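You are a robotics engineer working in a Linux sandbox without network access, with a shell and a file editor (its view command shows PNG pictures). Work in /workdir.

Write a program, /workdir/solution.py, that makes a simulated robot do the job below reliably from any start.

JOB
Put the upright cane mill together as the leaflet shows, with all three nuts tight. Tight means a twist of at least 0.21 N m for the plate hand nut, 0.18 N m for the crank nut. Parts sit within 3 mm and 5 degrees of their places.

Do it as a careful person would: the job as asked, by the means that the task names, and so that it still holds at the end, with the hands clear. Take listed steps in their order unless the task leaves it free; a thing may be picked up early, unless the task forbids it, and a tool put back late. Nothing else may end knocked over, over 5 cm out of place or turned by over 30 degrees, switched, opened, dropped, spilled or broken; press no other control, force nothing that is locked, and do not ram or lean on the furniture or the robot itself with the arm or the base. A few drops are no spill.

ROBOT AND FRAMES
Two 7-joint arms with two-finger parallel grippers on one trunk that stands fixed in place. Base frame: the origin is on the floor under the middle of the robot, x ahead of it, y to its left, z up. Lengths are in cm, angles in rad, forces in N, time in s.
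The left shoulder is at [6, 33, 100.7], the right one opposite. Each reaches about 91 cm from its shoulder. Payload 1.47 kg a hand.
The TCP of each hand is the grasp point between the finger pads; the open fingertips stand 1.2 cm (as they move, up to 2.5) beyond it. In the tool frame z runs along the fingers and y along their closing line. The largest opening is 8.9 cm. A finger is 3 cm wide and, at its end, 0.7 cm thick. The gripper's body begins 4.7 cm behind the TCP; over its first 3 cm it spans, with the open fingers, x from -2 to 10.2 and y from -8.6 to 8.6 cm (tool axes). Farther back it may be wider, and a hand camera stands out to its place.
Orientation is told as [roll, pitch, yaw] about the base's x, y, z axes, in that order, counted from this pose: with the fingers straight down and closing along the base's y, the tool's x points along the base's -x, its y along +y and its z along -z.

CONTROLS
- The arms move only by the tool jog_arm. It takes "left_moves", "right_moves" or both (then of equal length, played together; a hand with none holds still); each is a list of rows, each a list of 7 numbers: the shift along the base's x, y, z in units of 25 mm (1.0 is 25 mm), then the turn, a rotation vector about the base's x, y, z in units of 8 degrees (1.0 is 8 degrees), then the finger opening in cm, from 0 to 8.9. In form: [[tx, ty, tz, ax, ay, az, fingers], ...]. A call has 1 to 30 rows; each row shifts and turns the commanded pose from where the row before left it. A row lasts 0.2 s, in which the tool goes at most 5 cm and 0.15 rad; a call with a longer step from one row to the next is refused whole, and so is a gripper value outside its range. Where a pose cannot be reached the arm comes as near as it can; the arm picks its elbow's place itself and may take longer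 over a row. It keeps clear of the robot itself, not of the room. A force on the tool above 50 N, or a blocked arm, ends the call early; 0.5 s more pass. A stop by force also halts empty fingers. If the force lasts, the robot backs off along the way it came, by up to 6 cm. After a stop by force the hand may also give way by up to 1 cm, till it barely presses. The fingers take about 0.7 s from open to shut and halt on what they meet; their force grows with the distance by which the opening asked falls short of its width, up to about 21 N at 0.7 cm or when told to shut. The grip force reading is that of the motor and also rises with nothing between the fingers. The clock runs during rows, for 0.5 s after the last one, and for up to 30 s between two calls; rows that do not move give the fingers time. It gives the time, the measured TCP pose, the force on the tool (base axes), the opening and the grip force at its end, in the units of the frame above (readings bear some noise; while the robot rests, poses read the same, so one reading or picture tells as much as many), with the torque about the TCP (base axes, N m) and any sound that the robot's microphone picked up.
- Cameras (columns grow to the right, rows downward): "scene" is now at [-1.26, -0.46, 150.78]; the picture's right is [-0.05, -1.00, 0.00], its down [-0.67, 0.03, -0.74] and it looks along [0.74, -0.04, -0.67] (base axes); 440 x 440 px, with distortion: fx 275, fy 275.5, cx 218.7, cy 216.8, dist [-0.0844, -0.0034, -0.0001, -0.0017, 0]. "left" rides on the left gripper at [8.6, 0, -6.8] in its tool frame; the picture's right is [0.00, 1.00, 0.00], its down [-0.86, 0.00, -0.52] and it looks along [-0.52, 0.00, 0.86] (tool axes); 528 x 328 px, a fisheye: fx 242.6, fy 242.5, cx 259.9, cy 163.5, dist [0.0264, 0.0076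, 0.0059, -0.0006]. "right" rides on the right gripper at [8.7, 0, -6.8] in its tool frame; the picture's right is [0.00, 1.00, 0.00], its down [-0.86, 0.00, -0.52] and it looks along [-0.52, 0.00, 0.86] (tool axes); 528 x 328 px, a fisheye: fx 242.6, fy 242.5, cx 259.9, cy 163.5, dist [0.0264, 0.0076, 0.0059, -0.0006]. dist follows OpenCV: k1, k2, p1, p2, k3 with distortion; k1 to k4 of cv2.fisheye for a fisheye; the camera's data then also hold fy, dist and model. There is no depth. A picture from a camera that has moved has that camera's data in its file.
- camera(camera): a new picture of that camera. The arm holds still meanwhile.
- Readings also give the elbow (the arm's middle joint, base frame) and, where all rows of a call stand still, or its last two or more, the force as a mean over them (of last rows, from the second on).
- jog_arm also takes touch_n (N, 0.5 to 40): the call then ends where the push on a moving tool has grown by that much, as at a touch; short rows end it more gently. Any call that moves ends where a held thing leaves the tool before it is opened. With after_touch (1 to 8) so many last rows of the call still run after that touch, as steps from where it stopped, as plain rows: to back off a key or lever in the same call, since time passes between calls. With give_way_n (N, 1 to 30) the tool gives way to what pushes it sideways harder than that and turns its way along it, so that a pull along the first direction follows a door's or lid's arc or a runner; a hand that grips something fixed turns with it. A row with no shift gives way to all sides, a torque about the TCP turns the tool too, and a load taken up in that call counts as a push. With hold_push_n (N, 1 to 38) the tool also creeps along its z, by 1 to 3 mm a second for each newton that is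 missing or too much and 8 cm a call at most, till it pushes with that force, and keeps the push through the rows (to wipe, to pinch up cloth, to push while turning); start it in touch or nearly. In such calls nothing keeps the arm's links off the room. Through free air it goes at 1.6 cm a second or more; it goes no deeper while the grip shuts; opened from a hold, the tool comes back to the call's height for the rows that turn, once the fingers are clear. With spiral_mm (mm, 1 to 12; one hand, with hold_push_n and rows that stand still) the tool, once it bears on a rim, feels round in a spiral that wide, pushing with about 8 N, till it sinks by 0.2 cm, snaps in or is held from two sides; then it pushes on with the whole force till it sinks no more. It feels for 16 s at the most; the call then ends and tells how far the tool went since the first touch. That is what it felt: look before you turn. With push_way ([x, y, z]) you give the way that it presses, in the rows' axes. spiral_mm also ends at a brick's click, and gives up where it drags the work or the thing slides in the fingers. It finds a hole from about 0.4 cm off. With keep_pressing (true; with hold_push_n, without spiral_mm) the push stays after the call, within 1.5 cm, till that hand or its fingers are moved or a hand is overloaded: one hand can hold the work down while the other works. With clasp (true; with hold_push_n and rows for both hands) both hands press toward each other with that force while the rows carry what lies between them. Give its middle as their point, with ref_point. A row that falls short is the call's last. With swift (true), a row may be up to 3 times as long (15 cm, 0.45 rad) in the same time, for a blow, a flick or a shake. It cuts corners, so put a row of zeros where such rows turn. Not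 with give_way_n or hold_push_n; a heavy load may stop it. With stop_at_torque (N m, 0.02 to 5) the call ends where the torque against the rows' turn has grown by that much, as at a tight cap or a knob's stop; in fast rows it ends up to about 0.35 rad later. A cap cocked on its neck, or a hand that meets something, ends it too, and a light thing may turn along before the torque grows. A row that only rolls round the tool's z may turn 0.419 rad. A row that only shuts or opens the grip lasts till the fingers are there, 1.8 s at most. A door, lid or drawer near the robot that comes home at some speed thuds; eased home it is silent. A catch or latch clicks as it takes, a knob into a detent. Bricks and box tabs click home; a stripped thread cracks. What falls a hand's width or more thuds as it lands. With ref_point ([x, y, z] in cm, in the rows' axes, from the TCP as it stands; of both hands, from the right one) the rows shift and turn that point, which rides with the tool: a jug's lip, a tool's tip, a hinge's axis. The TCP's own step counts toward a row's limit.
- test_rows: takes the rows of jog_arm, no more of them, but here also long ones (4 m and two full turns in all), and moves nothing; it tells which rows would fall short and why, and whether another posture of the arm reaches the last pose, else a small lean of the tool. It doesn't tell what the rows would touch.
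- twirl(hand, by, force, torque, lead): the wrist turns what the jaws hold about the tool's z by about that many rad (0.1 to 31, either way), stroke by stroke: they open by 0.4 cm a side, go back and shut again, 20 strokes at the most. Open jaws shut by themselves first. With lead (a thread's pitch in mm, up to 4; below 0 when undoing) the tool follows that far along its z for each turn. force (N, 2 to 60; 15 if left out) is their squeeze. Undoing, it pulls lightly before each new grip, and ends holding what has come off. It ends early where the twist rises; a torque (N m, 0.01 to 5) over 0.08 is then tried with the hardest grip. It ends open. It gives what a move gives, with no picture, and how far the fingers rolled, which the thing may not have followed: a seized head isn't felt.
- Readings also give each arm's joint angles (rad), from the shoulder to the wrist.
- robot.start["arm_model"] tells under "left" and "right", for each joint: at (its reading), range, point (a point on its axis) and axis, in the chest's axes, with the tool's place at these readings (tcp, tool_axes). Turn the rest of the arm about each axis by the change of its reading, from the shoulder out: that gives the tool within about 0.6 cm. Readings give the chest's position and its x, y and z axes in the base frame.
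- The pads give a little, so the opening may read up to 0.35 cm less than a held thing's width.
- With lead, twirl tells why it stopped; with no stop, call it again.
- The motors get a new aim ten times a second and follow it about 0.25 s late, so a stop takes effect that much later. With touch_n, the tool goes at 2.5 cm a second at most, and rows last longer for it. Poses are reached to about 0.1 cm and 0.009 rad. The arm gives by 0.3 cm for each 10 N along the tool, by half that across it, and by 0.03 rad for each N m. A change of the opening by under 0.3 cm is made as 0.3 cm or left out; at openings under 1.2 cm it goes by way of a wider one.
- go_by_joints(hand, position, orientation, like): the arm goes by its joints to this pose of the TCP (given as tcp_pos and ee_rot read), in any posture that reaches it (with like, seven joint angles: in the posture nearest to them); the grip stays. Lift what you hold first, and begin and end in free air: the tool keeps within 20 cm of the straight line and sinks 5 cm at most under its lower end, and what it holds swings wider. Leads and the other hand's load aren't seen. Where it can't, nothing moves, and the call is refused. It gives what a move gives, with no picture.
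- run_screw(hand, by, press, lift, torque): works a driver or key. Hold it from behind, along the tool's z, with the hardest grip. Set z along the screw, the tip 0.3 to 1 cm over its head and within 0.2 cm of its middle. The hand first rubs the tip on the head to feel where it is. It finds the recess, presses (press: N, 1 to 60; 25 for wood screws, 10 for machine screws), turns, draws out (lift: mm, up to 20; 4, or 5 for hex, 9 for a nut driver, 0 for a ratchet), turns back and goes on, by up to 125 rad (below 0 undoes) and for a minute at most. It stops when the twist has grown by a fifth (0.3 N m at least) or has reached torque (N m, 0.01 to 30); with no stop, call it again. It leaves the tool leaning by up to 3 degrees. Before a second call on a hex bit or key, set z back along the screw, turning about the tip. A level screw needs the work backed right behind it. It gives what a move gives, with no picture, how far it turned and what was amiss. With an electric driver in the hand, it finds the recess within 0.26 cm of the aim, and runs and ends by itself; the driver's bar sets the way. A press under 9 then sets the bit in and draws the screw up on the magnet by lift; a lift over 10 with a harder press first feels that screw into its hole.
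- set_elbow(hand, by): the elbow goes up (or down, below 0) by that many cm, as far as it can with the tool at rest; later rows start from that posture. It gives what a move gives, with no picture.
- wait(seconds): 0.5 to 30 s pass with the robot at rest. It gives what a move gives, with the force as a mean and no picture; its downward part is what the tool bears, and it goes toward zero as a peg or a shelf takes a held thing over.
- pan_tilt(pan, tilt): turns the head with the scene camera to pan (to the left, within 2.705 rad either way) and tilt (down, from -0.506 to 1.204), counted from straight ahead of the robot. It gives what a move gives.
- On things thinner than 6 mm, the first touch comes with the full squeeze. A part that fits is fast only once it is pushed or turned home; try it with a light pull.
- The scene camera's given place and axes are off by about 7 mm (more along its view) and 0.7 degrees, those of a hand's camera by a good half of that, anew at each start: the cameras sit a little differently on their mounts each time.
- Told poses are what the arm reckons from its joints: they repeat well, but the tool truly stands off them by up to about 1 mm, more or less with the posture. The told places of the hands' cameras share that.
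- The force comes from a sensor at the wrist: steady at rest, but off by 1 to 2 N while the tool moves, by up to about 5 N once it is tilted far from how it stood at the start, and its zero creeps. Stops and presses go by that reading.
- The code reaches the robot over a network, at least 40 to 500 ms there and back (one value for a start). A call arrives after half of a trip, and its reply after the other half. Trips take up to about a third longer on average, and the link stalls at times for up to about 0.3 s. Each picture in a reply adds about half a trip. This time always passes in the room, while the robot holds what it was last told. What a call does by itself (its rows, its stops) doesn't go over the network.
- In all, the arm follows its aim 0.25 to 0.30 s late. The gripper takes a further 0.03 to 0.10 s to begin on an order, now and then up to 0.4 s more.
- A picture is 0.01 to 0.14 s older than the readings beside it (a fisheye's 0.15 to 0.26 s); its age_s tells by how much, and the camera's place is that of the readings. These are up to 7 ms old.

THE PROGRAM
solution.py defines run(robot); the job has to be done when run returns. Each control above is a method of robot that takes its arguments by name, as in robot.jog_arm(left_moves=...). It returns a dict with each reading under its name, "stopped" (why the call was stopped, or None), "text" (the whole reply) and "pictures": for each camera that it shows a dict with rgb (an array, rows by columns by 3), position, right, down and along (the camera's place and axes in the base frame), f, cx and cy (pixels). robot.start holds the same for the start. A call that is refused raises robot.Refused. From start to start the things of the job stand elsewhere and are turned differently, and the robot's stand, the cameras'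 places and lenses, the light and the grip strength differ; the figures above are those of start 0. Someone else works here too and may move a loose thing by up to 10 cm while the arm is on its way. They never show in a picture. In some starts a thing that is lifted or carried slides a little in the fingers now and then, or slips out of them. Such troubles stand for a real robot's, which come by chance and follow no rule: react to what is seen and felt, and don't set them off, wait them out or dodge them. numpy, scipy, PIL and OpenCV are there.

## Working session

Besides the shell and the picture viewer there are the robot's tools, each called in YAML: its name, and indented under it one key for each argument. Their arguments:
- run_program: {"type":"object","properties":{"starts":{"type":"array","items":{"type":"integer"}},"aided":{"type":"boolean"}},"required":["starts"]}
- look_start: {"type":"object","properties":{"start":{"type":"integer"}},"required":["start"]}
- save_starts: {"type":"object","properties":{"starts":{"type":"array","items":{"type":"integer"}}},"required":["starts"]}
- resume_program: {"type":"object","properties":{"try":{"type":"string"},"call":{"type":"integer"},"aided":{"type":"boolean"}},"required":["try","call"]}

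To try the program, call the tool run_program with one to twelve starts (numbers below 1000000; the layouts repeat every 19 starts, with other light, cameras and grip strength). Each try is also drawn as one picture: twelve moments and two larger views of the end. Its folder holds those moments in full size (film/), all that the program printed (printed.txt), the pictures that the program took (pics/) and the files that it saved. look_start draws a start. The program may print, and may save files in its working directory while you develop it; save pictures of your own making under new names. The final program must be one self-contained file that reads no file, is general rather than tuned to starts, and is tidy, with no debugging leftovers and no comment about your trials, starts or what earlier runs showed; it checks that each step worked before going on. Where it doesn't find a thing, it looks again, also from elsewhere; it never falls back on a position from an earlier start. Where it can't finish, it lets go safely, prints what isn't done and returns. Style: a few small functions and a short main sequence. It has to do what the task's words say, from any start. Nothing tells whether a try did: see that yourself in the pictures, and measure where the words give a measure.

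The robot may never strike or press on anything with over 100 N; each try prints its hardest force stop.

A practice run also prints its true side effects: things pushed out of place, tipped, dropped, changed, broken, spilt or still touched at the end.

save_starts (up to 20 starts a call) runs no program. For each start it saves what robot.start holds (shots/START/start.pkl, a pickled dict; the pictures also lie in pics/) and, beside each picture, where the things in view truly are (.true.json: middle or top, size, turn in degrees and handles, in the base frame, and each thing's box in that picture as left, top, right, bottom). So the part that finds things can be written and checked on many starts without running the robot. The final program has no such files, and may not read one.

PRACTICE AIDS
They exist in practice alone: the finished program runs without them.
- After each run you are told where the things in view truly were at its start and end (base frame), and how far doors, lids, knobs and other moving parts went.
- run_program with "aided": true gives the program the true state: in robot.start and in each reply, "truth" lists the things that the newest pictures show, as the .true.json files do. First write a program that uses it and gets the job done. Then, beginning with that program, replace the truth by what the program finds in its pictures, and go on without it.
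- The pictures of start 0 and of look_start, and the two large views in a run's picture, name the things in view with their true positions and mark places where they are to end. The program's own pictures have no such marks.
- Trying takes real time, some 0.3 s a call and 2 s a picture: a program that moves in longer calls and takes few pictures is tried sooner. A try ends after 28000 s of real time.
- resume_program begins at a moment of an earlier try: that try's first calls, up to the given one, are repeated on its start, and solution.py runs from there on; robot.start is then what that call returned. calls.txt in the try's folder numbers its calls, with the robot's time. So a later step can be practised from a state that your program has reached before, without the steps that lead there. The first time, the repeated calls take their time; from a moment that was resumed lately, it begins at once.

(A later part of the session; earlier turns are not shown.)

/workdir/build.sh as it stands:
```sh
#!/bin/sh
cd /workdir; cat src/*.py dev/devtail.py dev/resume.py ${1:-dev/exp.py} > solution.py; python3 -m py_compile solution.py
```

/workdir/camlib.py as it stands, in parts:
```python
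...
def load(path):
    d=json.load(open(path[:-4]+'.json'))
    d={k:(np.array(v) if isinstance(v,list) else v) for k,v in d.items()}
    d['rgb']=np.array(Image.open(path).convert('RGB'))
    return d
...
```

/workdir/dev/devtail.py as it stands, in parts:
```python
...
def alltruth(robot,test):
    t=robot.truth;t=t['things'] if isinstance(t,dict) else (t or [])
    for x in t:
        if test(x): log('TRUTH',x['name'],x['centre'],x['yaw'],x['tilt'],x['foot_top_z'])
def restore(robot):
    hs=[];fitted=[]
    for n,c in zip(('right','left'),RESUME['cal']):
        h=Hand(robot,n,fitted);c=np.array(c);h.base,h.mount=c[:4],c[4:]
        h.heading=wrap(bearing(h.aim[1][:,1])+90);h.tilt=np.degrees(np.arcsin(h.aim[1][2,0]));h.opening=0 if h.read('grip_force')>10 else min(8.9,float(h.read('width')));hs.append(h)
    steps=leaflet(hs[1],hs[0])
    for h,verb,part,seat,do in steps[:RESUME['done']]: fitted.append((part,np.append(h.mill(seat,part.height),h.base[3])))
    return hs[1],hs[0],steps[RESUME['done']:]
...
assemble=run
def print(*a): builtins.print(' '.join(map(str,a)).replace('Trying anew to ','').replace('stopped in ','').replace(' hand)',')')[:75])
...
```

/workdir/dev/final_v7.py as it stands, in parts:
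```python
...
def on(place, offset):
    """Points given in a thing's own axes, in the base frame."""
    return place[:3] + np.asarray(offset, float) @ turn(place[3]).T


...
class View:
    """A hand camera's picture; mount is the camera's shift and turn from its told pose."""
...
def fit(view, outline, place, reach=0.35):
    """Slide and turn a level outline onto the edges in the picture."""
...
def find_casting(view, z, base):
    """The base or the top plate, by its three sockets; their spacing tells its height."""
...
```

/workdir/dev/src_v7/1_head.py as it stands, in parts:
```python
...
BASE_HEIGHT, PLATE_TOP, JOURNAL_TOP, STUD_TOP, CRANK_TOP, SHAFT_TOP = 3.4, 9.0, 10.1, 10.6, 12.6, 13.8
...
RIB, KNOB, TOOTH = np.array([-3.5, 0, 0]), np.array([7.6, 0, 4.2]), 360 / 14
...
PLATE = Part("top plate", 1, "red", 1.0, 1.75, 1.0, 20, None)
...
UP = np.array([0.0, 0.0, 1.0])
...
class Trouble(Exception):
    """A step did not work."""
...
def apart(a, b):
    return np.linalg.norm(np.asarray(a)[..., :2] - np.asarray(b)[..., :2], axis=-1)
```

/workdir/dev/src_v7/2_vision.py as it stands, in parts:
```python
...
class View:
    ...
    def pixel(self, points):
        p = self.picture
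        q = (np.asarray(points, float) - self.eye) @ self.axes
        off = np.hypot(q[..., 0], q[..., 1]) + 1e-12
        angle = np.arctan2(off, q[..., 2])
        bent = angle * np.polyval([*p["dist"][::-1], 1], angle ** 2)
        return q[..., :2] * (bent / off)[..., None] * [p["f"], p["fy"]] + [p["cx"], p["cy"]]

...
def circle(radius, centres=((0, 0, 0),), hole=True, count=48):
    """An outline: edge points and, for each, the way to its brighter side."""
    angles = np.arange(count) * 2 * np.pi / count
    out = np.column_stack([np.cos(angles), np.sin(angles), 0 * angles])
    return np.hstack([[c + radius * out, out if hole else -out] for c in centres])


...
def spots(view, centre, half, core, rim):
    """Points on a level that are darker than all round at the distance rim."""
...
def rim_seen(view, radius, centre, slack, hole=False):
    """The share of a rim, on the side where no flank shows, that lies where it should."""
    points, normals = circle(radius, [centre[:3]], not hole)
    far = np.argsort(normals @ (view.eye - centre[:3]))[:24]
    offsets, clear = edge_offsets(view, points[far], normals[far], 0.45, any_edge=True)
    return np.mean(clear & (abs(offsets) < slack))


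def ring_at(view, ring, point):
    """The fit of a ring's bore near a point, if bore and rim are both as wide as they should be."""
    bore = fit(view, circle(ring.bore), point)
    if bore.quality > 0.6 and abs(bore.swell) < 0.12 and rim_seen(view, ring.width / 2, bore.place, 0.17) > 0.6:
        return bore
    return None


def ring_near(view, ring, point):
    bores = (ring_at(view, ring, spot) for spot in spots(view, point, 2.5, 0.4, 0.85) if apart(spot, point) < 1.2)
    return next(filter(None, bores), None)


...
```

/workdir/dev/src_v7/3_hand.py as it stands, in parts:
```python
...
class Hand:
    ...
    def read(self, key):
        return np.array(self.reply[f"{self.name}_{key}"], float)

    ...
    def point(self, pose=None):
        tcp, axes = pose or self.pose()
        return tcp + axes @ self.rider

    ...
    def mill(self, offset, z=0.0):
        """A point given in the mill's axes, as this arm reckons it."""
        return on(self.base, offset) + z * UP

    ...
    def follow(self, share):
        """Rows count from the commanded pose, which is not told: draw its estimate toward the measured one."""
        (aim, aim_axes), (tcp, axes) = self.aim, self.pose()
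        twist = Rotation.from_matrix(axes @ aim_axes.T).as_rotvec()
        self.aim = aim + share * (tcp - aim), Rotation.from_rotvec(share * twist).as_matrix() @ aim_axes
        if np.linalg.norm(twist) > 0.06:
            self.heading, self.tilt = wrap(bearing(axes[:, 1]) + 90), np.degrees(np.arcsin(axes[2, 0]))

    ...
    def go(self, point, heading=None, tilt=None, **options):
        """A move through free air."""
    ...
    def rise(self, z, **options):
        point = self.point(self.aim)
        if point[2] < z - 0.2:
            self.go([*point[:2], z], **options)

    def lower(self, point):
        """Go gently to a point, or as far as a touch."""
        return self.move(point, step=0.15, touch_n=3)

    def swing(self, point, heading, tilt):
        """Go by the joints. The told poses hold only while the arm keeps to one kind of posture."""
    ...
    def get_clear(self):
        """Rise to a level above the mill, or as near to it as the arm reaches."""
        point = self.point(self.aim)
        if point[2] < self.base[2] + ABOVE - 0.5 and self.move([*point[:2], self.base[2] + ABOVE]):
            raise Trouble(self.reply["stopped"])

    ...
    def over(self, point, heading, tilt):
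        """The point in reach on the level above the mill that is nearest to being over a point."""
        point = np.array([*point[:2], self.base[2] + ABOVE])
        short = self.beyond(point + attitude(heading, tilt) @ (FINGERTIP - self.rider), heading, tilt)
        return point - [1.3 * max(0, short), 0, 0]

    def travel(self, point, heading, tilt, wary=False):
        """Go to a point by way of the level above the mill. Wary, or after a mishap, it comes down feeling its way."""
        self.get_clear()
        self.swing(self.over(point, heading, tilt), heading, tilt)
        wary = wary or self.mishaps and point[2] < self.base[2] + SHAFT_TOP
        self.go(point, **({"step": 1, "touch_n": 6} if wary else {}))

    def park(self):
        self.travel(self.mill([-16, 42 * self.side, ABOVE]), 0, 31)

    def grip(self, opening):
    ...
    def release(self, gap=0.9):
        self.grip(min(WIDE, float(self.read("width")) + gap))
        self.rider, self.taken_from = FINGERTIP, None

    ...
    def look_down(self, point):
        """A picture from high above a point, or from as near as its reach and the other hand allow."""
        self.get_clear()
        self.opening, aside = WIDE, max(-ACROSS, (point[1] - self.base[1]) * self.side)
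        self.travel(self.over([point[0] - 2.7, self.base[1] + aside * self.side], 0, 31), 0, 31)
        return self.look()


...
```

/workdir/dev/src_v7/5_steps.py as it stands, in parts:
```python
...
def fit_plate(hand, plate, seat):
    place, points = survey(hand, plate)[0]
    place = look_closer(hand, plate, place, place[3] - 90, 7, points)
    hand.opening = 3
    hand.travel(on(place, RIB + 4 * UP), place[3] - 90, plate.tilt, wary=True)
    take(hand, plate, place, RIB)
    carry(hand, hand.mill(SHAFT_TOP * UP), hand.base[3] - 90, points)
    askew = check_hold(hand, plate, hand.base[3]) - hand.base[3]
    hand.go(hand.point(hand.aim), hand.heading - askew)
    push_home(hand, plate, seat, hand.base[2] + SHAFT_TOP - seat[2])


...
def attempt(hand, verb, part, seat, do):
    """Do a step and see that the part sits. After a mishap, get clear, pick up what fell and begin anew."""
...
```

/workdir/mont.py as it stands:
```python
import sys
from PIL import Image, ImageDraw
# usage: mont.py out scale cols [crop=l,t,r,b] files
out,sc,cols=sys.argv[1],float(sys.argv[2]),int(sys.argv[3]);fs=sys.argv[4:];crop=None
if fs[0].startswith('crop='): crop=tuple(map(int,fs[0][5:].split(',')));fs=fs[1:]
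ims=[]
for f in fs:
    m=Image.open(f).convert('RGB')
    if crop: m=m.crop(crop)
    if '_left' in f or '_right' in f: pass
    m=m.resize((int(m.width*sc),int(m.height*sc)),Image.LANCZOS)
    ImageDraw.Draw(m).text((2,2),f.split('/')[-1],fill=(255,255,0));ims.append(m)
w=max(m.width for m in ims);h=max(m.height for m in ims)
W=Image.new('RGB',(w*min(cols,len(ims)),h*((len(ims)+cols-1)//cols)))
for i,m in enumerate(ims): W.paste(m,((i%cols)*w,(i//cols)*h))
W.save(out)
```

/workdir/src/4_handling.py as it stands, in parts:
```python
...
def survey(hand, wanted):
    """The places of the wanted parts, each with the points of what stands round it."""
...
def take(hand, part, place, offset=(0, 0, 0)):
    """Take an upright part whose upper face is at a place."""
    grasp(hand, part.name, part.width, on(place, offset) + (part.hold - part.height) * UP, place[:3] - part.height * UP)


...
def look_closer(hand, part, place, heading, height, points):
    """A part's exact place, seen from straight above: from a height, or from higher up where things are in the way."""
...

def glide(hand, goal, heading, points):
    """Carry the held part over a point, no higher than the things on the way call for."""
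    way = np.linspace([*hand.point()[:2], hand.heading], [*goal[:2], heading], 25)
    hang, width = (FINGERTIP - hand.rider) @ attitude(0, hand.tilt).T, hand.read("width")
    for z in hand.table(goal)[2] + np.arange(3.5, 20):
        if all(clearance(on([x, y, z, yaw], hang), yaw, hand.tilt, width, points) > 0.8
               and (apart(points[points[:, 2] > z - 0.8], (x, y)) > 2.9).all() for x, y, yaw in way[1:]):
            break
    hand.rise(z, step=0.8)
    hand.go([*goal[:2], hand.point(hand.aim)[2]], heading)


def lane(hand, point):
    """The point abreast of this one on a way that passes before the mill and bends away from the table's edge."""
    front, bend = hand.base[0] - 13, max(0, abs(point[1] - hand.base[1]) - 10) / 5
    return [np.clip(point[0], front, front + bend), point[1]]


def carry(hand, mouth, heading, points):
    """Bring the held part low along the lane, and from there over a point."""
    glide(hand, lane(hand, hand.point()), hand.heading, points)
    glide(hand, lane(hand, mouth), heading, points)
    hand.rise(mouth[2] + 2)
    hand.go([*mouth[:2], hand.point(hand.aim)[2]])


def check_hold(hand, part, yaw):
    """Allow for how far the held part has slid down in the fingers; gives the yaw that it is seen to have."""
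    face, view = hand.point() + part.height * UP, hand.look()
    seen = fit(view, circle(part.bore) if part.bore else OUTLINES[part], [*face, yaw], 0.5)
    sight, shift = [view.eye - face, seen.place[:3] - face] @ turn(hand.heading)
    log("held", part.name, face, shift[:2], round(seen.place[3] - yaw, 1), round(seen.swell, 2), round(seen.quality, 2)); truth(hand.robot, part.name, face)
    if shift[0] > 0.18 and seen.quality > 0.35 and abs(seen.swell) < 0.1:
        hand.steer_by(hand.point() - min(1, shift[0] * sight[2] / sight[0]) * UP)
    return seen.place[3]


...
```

View /workdir/m.png

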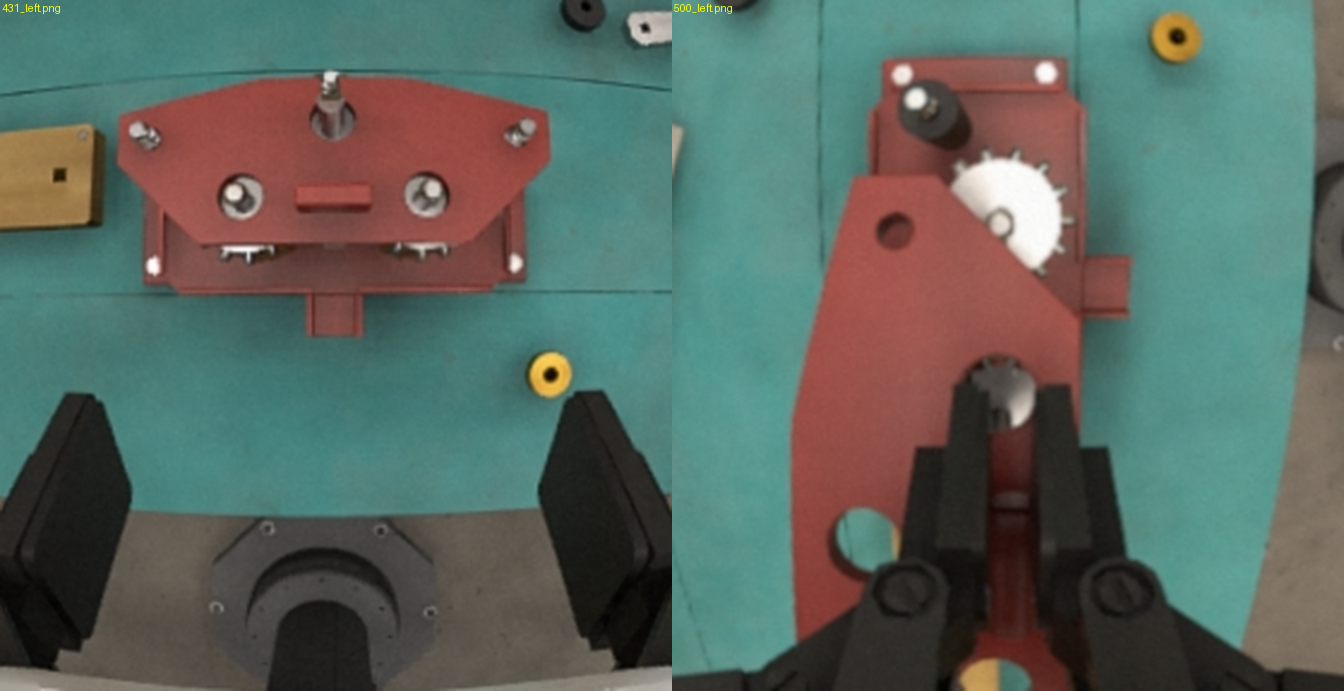

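```bash
cd /workdir && python3 mont.py m.png 2 2 crop=120,40,400,328 runs/036_start63/pics/421_left.png runs/037_start82/pics/500_left.png; cat runs/036_start63/pics/421_left.json | tr -d '\n ' | cut -c1-140; echo; grep -h -A1 "held top" runs/0{27,33,34,36}_*/log.txt | grep -v "^--" | sed 's/TRUTH mill top plate//' | paste - - | cut -c16-150
```

```text
{"position":[66.92,-8.08,106.57],"right":[-1.0,0.0025,-0.0009],"down":[0.0022,0.9811,0.1934],"along":[0.0014,0.1934,-0.9811],"f":242.6,"cx":

[70.62 -2.97 94.03] [0.   0.14] -0.6 0.02 0.72	 [69.1, -3.0, 94.6] -90.0 0 [93.1, 96.1]
[70.66 -2.95 94.14] [0.02 0.08] -0.1 0.03 0.72	 [69.1, -3.0, 94.7] -90.0 0 [93.2, 96.2]
[70.59 -3.02 94.16] [-0.1   0.09] -0.1 0.02 0.71	 [69.0, -3.0, 94.7] -90.0 0 [93.2, 96.3]
[70.66 -2.99 94.1 ] [-0.03  0.15] -0.3 0.03 0.74	 [69.0, -3.1, 94.7] -90.0 0 [93.2, 96.2]
[70.56 -2.93 94.2 ] [-0.01 -0.06] -0.2 0.03 0.65	 [69.0, -3.0, 94.7] -90.0 0 [93.2, 96.2]
[70.62 -2.99 94.3 ] [ 0.03 -0.01] -0.1 0.01 0.74	 [69.0, -3.1, 94.8] -90.0 0 [93.2, 96.3]
[70.59 -2.97 94.23] [ 0.01 -0.09] 0.1 0.02 0.73	 [69.0, -3.0, 94.7] -90.0 0 [93.2, 96.2]
[70.65 -2.95 94.27] [-0.12  0.07] 0.2 0.03 0.69	 [69.0, -3.0, 94.8] -90.0 0 [93.2, 96.3]
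[70.54 -3.12 94.13] [ 0.03 -0.  ] 0.2 0.02 0.72	 [69.0, -3.2, 94.6] -90.0 0 [93.1, 96.2]
[70.64 -3.02 94.1 ] [0.02 0.16] -0.6 0.02 0.58	 [69.1, -3.0, 94.7] -90.0 0 [93.2, 96.2]
[70.63 -2.97 94.22] [ 0.17 -0.04] -0.3 -0.07 0.33	 [69.0, -3.0, 94.0] -90.0 0 [92.4, 95.6]
[70.69 -2.89 94.23] [0.02 0.05] -0.9 0.01 0.64	 [69.0, -3.0, 94.7] -90.0 0 [93.1, 96.2]
[70.64 -3.01 94.25] [ 0.   -0.06] 0.3 0.03 0.74	 [69.0, -3.1, 94.7] -90.0 0 [93.2, 96.3]
[70.57 -3.01 94.1 ] [-0.05  0.12] -0.6 0.03 0.71	 [69.0, -3.1, 94.7] -90.0 0 [93.2, 96.2]
[70.69 -2.98 94.28] [0.02 0.02] -0.4 0.02 0.67	 [69.0, -3.1, 94.7] -90.0 0 [93.1, 96.2]
[70.56 -3.05 94.28] [-0.02 -0.12] -0.0 0.02 0.68	 [69.0, -3.0, 94.8] -90.0 0 [93.2, 96.3]
[70.57 -3.12 94.16] [ 0.01 -0.01] 0.1 0.01 0.67	 [69.0, -3.1, 94.6] -90.0 0 [93.1, 96.2]
[70.65 -2.95 94.22] [ 0.01 -0.06] 0.2 0.01 0.73	 [69.0, -3.0, 94.7] -90.0 0 [93.2, 96.2]
[70.57 -3.07 94.17] [-0.11 -0.09] -0.2 0.02 0.72	 [69.0, -3.0, 94.7] -90.0 0 [93.1, 96.2]
[70.64 -3.03 94.15] [-0.02  0.01] 0.3 0.02 0.69	 [69.0, -3.0, 94.7] -90.0 0 [93.1, 96.2]
[70.56 -3.16 93.88] [0.08 0.22] -0.2 0.04 0.53	 [69.0, -3.1, 94.7] -90.0 0 [93.2, 96.3]
[70.6  -2.93 94.23] [0.08 0.02] 0.0 0.01 0.73	 [69.0, -3.0, 94.7] -90.0 0 [93.1, 96.2]
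[70.66 -2.96 94.33] [ 0.01 -0.02] -0.9 0.01 0.64	 [69.0, -3.1, 94.8] -90.0 0 [93.2, 96.3]
[70.68 -2.99 94.44] [0.   0.02] -0.3 0.0 0.71	 [69.0, -3.1, 94.7] -90.0 0 [93.2, 96.3]
[70.56 -3.12 94.26] [-0.04 -0.01] -0.1 0.02 0.7	 [69.0, -3.1, 94.7] -90.0 0 [93.2, 96.3]
[70.7  -2.98 94.2 ] [-0.01  0.  ] 0.1 0.03 0.74	 [69.0, -3.1, 94.7] -90.0 0 [93.2, 96.2]
[70.46 -3.17 94.19] [ 0.04 -0.01] -0.2 0.03 0.65	 [69.0, -3.1, 94.7] -90.0 0 [93.1, 96.2]
[70.63 -3.01 94.06] [-0.01 -0.05] 0.1 0.01 0.74	 [69.0, -3.1, 94.7] -90.0 0 [93.2, 96.2]
[70.67 -2.92 94.23] [-0.05 -0.04] 0.1 0.02 0.6	 [69.0, -3.0, 94.7] -90.0 0 [93.2, 96.3]
[70.49 -3.14 94.22] [0.01 0.17] -0.1 0.02 0.65	 [69.0, -3.0, 94.7] -90.0 0 [93.2, 96.2]
[70.56 -3.   94.29] [0.01 0.03] -0.7 0.02 0.6	 [69.0, -3.0, 94.6] -91.0 0 [93.1, 96.2]
[70.55 -3.05 94.15] [-0.06  0.08] -0.3 0.02 0.67	 [69.0, -3.0, 94.7] -90.0 0 [93.2, 96.3]
[70.66 -3.09 94.26] [-0.13  0.07] -0.1 0.01 0.68	 [69.1, -3.0, 94.7] -90.0 0 [93.1, 96.2]
[70.68 -2.91 94.28] [ 0.03 -0.03] -0.1 0.02 0.76	 [69.0, -3.0, 94.7] -90.0 0 [93.2, 96.3]
[70.57 -3.02 94.22] [-0.01 -0.03] 0.1 0.01 0.7	 [69.0, -3.1, 94.7] -90.0 0 [93.2, 96.2]
[70.62 -3.09 94.11] [-0.09 -0.04] 0.2 0.03 0.71	 [69.0, -3.1, 94.7] -90.0 0 [93.1, 96.2]
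[70.71 -3.06 94.22] [-0.04  0.02] -0.1 0.02 0.67	 [69.1, -3.1, 94.7] -90.0 0 [93.1, 96.2]
```

View /workdir/m.png

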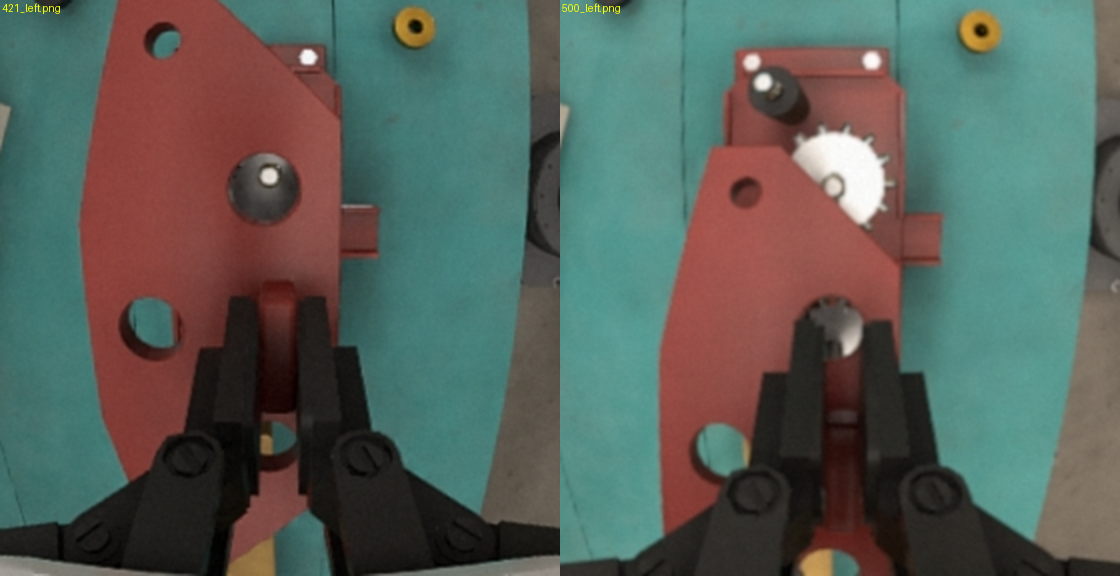

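```bash
cd /workdir && cat > dev/t40.py <<'E'
import sys,json,numpy as np
sys.path.insert(0,'dev')
from PIL import Image
import final_v7 as S
np.set_printoptions(precision=2,suppress=True)
def V(p):
    d=json.load(open(p+'.json'));d={k:(np.array(v) if isinstance(v,list) else v) for k,v in d.items()};d['rgb']=np.array(Image.open(p+'.png').convert('RGB'));return S.View(d,np.zeros(6))
if __name__=='__main__':
  for n in 411,446,486:
    v=V(f'dev/keep/037_82/pics/{n}_left');p=S.find_casting(v,75,False);q=p.copy();q[0]=57.6;print(n,p,'end',S.on(p,[-.6,-9.3,0]),'->',S.on(q,[-.6,-9.3,0]))
  print(S.fit(V('dev/keep/037_82/pics/500_left'),S.CASTING,[70.6,-3,94.2,0],.5))
E
python3 dev/t40.py; grep -h "^held" runs/0{27,33,34,36}_*/log.txt | sed -E 's/held ([a-z ]+) \[.* ([0-9.]+)$/\1,\2/' | python3 -c "
import sys,collections
D=collections.defaultdict(list)
for l in sys.stdin: a,b=l.split(',');D[a].append(float(b))
for k,v in D.items(): print(k,len(v),sorted(v)[:8])"; grep -n -i "refus" runs/037_start77/calls.txt; cat runs/037_start77/printed.txt | head -3
```

```text
411 [54.5   5.4  75.44 43.57] end [60.47 -1.75 75.44] -> [63.58 -1.75 75.44]
446 [55.55  6.06 75.43 50.09] end [62.3  -0.36 75.43] -> [64.35 -0.36 75.43]
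486 [54.17  6.68 75.43 49.03] end [60.8   0.13 75.43] -> [64.23  0.13 75.43]
Fit(place=array([71.04, -2.62, 94.2 ,  3.54]), swell=np.float64(0.17805475627329), quality=np.float64(0.14583333333333334))
bush 238 [0.44, 0.5, 0.54, 0.56, 0.58, 0.62, 0.62, 0.67]
cane guide 43 [0.48, 0.61, 0.61, 0.67, 0.67, 0.67, 0.67, 0.7]
roller 122 [0.29, 0.36, 0.36, 0.38, 0.38, 0.38, 0.38, 0.39]
spacer sleeve 76 [0.38, 0.48, 0.48, 0.52, 0.52, 0.54, 0.54, 0.54]
top plate 37 [0.33, 0.53, 0.58, 0.6, 0.6, 0.64, 0.64, 0.65]
plate hand nut 67 [0.77, 0.77, 0.79, 0.81, 0.81, 0.81, 0.81, 0.83]
crank 28 [0.36, 0.37, 0.37, 0.42, 0.46, 0.55, 0.55, 0.65]
crank nut 28 [0.4, 0.65, 0.67, 0.69, 0.69, 0.71, 0.71, 0.75]
Trying anew to fit the crank: it found no way there; nothing moved
The mill is put together and its three nuts are tight.
```

```bash
cd /workdir && cat > dev/picpos.py <<'E'
import sys,glob,json,numpy as np
d,a,b=sys.argv[1],int(sys.argv[2]),int(sys.argv[3])
fs=sorted(glob.glob(d+'/pics/*.json'),key=lambda f:int(f.split('/')[-1].split('_')[0]))
fs=[f for f in fs if 'true' not in f and not f.split('/')[-1].startswith('000')]
calls=[l.split() for l in open(d+'/calls.txt') if 'camera' in l]
for f,c in zip(fs,calls):
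    if a<=int(c[0])<=b: print(c[0],f.split('/')[-1][:-5],np.round(json.load(open(f))['position']).astype(int).tolist(),end='; ')
E
python3 dev/picpos.py runs/037_start77 740 860; echo; echo; python3 dev/picpos.py runs/037_start74 800 900
```

```text
741 804_right [68, -31, 110]; 744 807_right [81, -23, 94]; 760 825_right [64, -3, 110]; 763 828_right [76, -7, 110]; 766 831_right [71, -3, 110]; 769 834_right [56, -24, 110]; 772 837_right [69, -31, 110]; 775 840_right [54, -5, 110]; 778 843_right [56, -24, 110]; 781 846_right [69, -31, 110]; 784 849_right [58, -24, 94]; 794 860_right [78, -3, 106]; 801 867_right [64, -3, 110]; 804 870_right [64, -3, 110]; 814 880_right [64, -3, 110]; 818 884_right [64, -3, 110]; 821 887_right [55, -24, 110]; 824 890_right [68, -31, 110]; 827 893_right [54, -5, 110]; 830 896_right [50, -36, 110]; 833 899_right [75, -17, 110]; 836 902_right [86, -37, 89]; 846 913_right [71, 2, 106]; 853 920_right [64, -3, 110]; 

801 868_right [76, -34, 89]; 806 873_right [63, -3, 110]; 809 876_right [76, -7, 110]; 812 879_right [71, -3, 110]; 815 882_right [56, -24, 110]; 818 885_right [69, -31, 110]; 821 888_right [56, -24, 110]; 824 891_right [69, -31, 110]; 827 894_right [76, -34, 89]; 832 899_right [64, -3, 110]; 835 902_right [76, -7, 110]; 838 905_right [71, -3, 110]; 841 908_right [55, -24, 110]; 844 911_right [69, -31, 110]; 847 915_right [56, -24, 110]; 850 918_right [68, -31, 110]; 853 921_right [54, -5, 110]; 856 924_right [75, -36, 89]; 865 933_right [71, 2, 106]; 872 940_right [63, -3, 110]; 
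```

```bash
cd /workdir && mkdir -p dev/keep/037_74 && cp runs/037_start74/pics/{868,894,924,888,891}_right.* dev/keep/037_74/ && python3 mont.py m.png 2 3 crop=150,90,370,300 dev/keep/037_74/{868,894,924}_right.png; cat > dev/t41.py <<'E'
from t40 import *
for n in 868,894,924:
    v=V(f'dev/keep/037_74/{n}_right');c=np.array([*v.eye[:2],75.7])
    for sp in S.spots(v,c,10,.4,.85)[:3]:
        b=S.fit(v,S.circle(.31),sp);print(n,sp,v.pixel(sp),b,S.rim_seen(v,1.33,b.place,.17))
E
python3 dev/t41.py
```

```text
868 [ 70.4  -34.54  75.7 ] [262.36 202.79] Fit(place=array([ 70.49, -34.56,  75.7 ,  -0.  ]), swell=np.float64(0.03608112938525439), quality=np.float64(0.5833333333333334)) 1.0
868 [ 68.3  -39.44  75.7 ] [337.7  231.62] Fit(place=array([ 67.86, -38.45,  75.7 ,  -0.  ]), swell=np.float64(1.1400708261560042), quality=np.float64(0.2916666666666667)) 0.16666666666666666
868 [ 68.6  -30.44  75.7 ] [197.65 228.35] Fit(place=array([ 68.67, -30.26,  75.7 ,  -0.  ]), swell=np.float64(0.02071351548834809), quality=np.float64(0.3958333333333333)) 0.25
894 [ 70.4  -34.51  75.7 ] [262.63 203.34] Fit(place=array([ 70.48, -34.56,  75.7 ,   0.  ]), swell=np.float64(0.03586351369086801), quality=np.float64(0.5625)) 1.0
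894 [ 68.5  -39.31  75.7 ] [337.17 229.67] Fit(place=array([ 67.99, -38.38,  75.7 ,  -0.  ]), swell=np.float64(1.092936918407572), quality=np.float64(0.22916666666666666)) 0.16666666666666666
894 [ 68.7  -30.41  75.7 ] [197.44 227.49] Fit(place=array([ 68.96, -30.36,  75.7 ,  -0.  ]), swell=np.float64(0.02817308958021325), quality=np.float64(0.4166666666666667)) 0.25
924 [ 70.37 -34.51  75.7 ] [262.79 201.33] Fit(place=array([ 70.35, -34.5 ,  75.7 ,  -0.  ]), swell=np.float64(0.038858901575275245), quality=np.float64(0.7916666666666666)) 1.0
924 [ 70.27 -30.01  75.7 ] [195.72 224.68] Fit(place=array([ 70.1, -30.1,  75.7,   0. ]), swell=np.float64(0.21917779755308328), quality=np.float64(0.3958333333333333)) 0.375
924 [ 66.07 -26.21  75.7 ] [175.14 286.82] Fit(place=array([ 66.12, -26.33,  75.7 ,   0.  ]), swell=np.float64(0.04555879207765391), quality=np.float64(0.6041666666666666)) 0.4583333333333333
```

View /workdir/m.png

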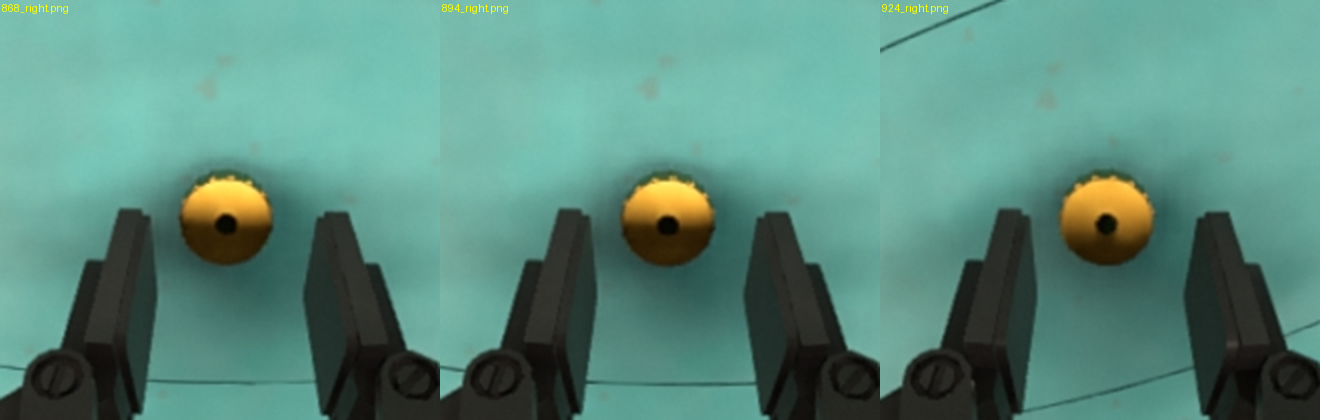

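```bash
cd /workdir && cat > dev/ed.py <<'E'
def edit(p,*pairs):
    s=open(p).read()
    for a,b in pairs:
        assert s.count(a)==1,a
        s=s.replace(a,b)
    open(p,'w').write(s)
E
python3 - <<'E'
import sys;sys.path.insert(0,'dev')
from ed import edit
edit('src/2_vision.py',
('def ring_at(view, ring, point):','def ring_at(view, ring, point, least=0.6):'),
('if bore.quality > 0.6 and abs(bore.swell) < 0.12 and rim_seen','if bore.quality > least and abs(bore.swell) < 0.12 and rim_seen'),
('''    bores = (ring_at(view, ring, spot) for spot in spots(view, point, 2.5, 0.4, 0.85) if apart(spot, point) < 1.2)
    return next(filter(None, bores), None)
''','''    near = [spot for spot in spots(view, point, 2.5, 0.4, 0.85) if apart(spot, point) < 1.2]
    return next(filter(None, (ring_at(view, ring, spot, 0.45) for spot in near)), None)
'''))
edit('src/3_hand.py',
('''        self.get_clear()
        self.swing(self.over(point, heading, tilt), heading, tilt)
        wary =''','''        self.get_clear()
        above = self.over(point, heading, tilt)
        try:
            self.swing(above, heading, tilt)
        except self.robot.Refused:
            self.go((self.point() + above) / 2 - [3, 0, 0], (self.heading + heading) / 2, (self.tilt + tilt) / 2)
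            self.swing(above, heading, tilt)
        wary ='''))
edit('src/4_handling.py',
('''def glide(hand, goal, heading, points):
    """Carry the held part over a point, no higher than the things on the way call for."""
''','''def glide(hand, goal, heading, points, spine=0 * UP):
    """Carry the held part over a point, no higher than the things on the way call for. A long one has a spine."""
'''),
('''               and (apart(points[points[:, 2] > z - 0.8], (x, y)) > 2.9).all() for x, y, yaw in way[1:]):
''','''               and (apart(points[points[:, 2] > z - 0.8, None], on([x, y, z, yaw], spine)) > 2.9).all()
               for x, y, yaw in way[1:]):
'''),
('def carry(hand, mouth, heading, points):','def carry(hand, mouth, heading, points, spine=0 * UP):'),
('hand.heading, points)\n    glide(hand, lane(hand, mouth), heading, points)','hand.heading, points, spine)\n    glide(hand, lane(hand, mouth), heading, points, spine)'),
('''    if shift[0] > 0.18 and''','''    if seen.quality < 0.2:
        raise Trouble(f"the {part.name} has shifted in the fingers")
    if shift[0] > 0.18 and'''))
edit('src/5_steps.py',
('''    carry(hand, hand.mill(SHAFT_TOP * UP), hand.base[3] - 90, points)
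''','''    spine = np.linspace([-7, -1.5, 0], [7, -1.5, 0], 5)
    carry(hand, hand.mill(SHAFT_TOP * UP), hand.base[3] - 90, points, spine)
'''))
E
cat > dev/exp_plate.py <<'E'

def main(robot):
    left,right,steps=restore(robot);hand=left
    def lift():
        place, points = survey(hand, PLATE)[0]
        place = look_closer(hand, PLATE, place, place[3] - 90, 7, points)
        hand.opening = 3
        hand.travel(on(place, RIB + 4 * UP), place[3] - 90, PLATE.tilt, wary=True)
        take(hand, PLATE, place, RIB)
        carry(hand, hand.mill(SHAFT_TOP * UP), hand.base[3] - 90, points, np.linspace([-7, -1.5, 0], [7, -1.5, 0], 5))
        check_hold(hand, PLATE, hand.base[3])
    for x,y,yaw in (54.5,6,48),(55.5,-5,-25),(58,-3,0),(58,18,85),(59,22,-75):
        lift()
        hand.go([x,y,hand.point()[2]]);hand.go([x,y,hand.point()[2]],yaw-90);hand.go([x,y,80],step=1,touch_n=6);hand.lower([x,y,73.7]);hand.release();hand.mishaps=1
    attempt(*steps[0])
E
python3 mkres.py runs/036_start64 9; ./build.sh dev/exp_plate.py
```

```text
STEP top plate 0 316
```

resume_program:
  try: "036_start64"
  call: 316
  aided: true

```text
start 64: the program ran to its end; ended at 1022 s after 194 calls; force stops 0; side effects: none; picture: runs/038_start64/film.png
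truly, at the start (base frame, cm): brass bush middle [54.4, -18.3, 75.1], turned -109.0 degrees; brass bush middle [53.4, -29.8, 75.1], turned -89.0 degrees; brass bush middle [52.2, -36.8, 75.1], turned -85.0 degrees; brass bush middle [58.3, -24.1, 75.1], turned -64.0 degrees; brass bush middle [64.4, -23.6, 75.1], turned -124.0 degrees; brass bush middle [58.6, -35.1, 75.1], turned -108.0 degrees; driving roller middle [71.0, 37.5, 81.7], turned -90.0 degrees; side roller middle [71.0, 29.0, 79.9], turned -90.0 degrees; side roller middle [71.0, 20.5, 79.9], turned -90.0 degrees; cane guide middle [71.1, 14.2, 78.6], turned -90.0 degrees; spacer sleeve middle [52.6, -43.5, 78.0], turned -89.0 degrees; spacer sleeve middle [64.2, -36.6, 78.0], turned -98.0 degrees; mill top plate middle [60.1, 24.9, 75.5], turned -99.0 degrees; mill crank middle [78.7, -27.7, 76.7], turned -106.0 degrees; plate hand nut middle [71.9, -20.0, 74.9], turned -87.0 degrees; plate hand nut middle [72.7, -27.9, 74.9], turned -105.0 degrees
truly, at the end (base frame, cm): brass bush middle [54.4, -18.3, 75.1], turned -109.0 degrees; brass bush middle [52.2, -36.8, 75.1], turned -85.0 degrees; brass bush middle [58.6, -35.1, 75.1], turned -108.0 degrees; driving roller middle [70.6, -3.0, 83.8], turned -90.0 degrees; side roller middle [67.4, -6.9, 82.0], turned -105.0 degrees; side roller middle [67.4, 0.8, 82.0], turned -101.0 degrees; cane guide middle [66.8, -3.0, 79.7], turned -90.0 degrees; spacer sleeve middle [70.0, -10.9, 81.4], turned -70.0 degrees; spacer sleeve middle [69.9, 4.8, 81.4], turned -82.0 degrees; mill top plate middle [68.9, -3.0, 86.9], turned -90.0 degrees; mill crank middle [78.7, -27.7, 76.7], turned -106.0 degrees; plate hand nut middle [71.9, -20.0, 74.9], turned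 -87.0 degrees; plate hand nut middle [72.7, -27.9, 74.9], turned -105.0 degrees; crank nut middle [70.2, -37.4, 74.9], turned -70.0 degrees; leaflet middle [92.5, 3.6, 87.3], turned -109.0 degrees
DONE
```

```bash
cd /workdir && awk '/^grasp/{printf "\n%s\n   ", $0; f=1; next} /^held/{printf "\n   %s", $0; f=0} /^TROUBLE|^touch/{printf "\n%s",$0} f&&/jog/{printf "%s %s %s; ", $5,$6,$7}' runs/038_start64/log.txt
```

```text
grasp top plate [61.72 24.69 74.12] -98.88979977734486 [-0.56 -3.5   4.14]
   [58.39 26.06 81.73]; [57.75 26.17 81.71]; [54.03 -2.07 81.71]; [54.14 -2.05 97.51]; [67.05 -2.11 97.41]; 
   held top plate [70.55 -3.02 94.33] [-0.03 -0.01] -0.7 0.02 0.66
grasp top plate [54.43  5.98 74.12] -42.49980690656153 [-0.62 -3.5   4.04]
   [51.45 3.96 82.67]; [54.66 3.97 82.6]; [54.09 -2.18 82.66]; [54.11 -2.17 97.33]; [67.01 -2.2 97.25]; 
   held top plate [70.51 -3.03 94.24] [0.06 0.03] -0.6 0.02 0.69
grasp top plate [55.45 -5.14 74.12] -115.44869041497356 [-0.62 -3.5   4.06]
   [52.71 -2.87 81.67]; [54.74 -2.93 81.6]; [54.11 -2.19 81.72]; [54.11 -2.14 97.42]; [67.06 -2.14 97.27]; 
   held top plate [70.55 -2.96 94.23] [0. 0.] -0.6 0.03 0.71
grasp top plate [58.02 -3.06 74.12] -90.62725745159992 [-0.6  -3.5   4.11]
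   [54.54 -2.22 81.66]; [54.11 -2.21 81.66]; [54.1 -2.1 81.64]; [54.08 -2.06 97.43]; [67.09 -2.11 97.33]; 
   held top plate [70.59 -2.95 94.26] [0.05 0.01] -0.6 0.02 0.69
grasp top plate [57.99 17.93 74.12] -5.152372728877069 [-0.61 -3.5   4.07]
   [56.9 14.52 81.71]; [56.89 14.52 81.68]; [56.87 14.48 82.64]; [53.99 -2.16 82.65]; [54.05 -2.17 97.42]; [67.03 -2.1 97.35]; 
   held top plate [70.52 -2.92 94.31] [0.1  0.03] -0.8 0.01 0.65
grasp top plate [58.92 22.   74.12] -165.67808637677592 [-0.98 -3.49  5.2 ]
   [58.83 25.58 82.8]; [58.94 25.48 82.81]; [54.07 -2.15 82.83]; [54.05 -2.11 98.61]; [67.03 -2.19 98.51]; 
   held top plate [70.52 -3.04 94.29] [-0.27 -0.11] 2.2 0.07 0.4
touch [ 0.09 -0.08  2.47]
touch [ 0.18 -0.12  0.46]
touch [-0.09 -0.26 -0.16]
```

```bash
cd /workdir
cat > dev/exp_deck.py <<'E'

real_carry,real_attempt=carry,attempt
D={'n':-1,'drop':(),'rng':None,'out':[]}
def carry(hand,mouth,heading,points,spine=0*UP):
    if hand.mishaps or D['n'] not in D['drop']: return real_carry(hand,mouth,heading,points,spine)
    glide(hand, lane(hand, hand.point()), hand.heading, points, spine)
    glide(hand, lane(hand, mouth), heading, points, spine)
    hand.rise(mouth[2] + 2)
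    d=(mouth-hand.point(hand.aim))[:2]/2.5/5;k=D['rng'].integers(3,6);w=float(hand.read('width'))+0.8
    rows=[[*map(float,d*(i<5)),0,0,0,0,w if i>=k else 0] for i in range(7)]
    hand.reply=hand.robot.jog_arm(**{hand.name+'_moves':rows});hand.follow(1);hand.opening=w;hand.taken_from=None
    hand.release();hand.look_down(hand.mill([-5,0,0]))
    alltruth(hand.robot,lambda x:D['name'] in x['name'] and abs(x['centre'][1]+3)<14)
    raise Trouble('dev')
def print(*a):
    s=' '.join(map(str,a))
    if s.startswith('Trying'):
        D['m']+=1
        if D['m']>5: raise SystemError('stuck at %d %s'%(D['n'],D['out']))
    else: builtins.print(s[:40])
def attempt(hand,verb,part,seat,do):
    D['n']+=1;D['m']=0;D['name']=part.name
    if D['n']>max(D['drop']): raise SystemError('fine %s'%D['out'])
    real_attempt(hand,verb,part,seat,do)
    if D['m']: D['out'].append((D['n'],D['m']))
def main(robot):
    D['rng']=rng=np.random.default_rng(int(robot.start['pictures']['scene']['f']*10))
    D['drop']=[(0,1,2,7,8),(10,11,12,13,15),(11,12,13,15,19)][rng.integers(3)]
    assemble(robot)
E
./build.sh dev/exp_deck.py
```

```text
(no output)
```

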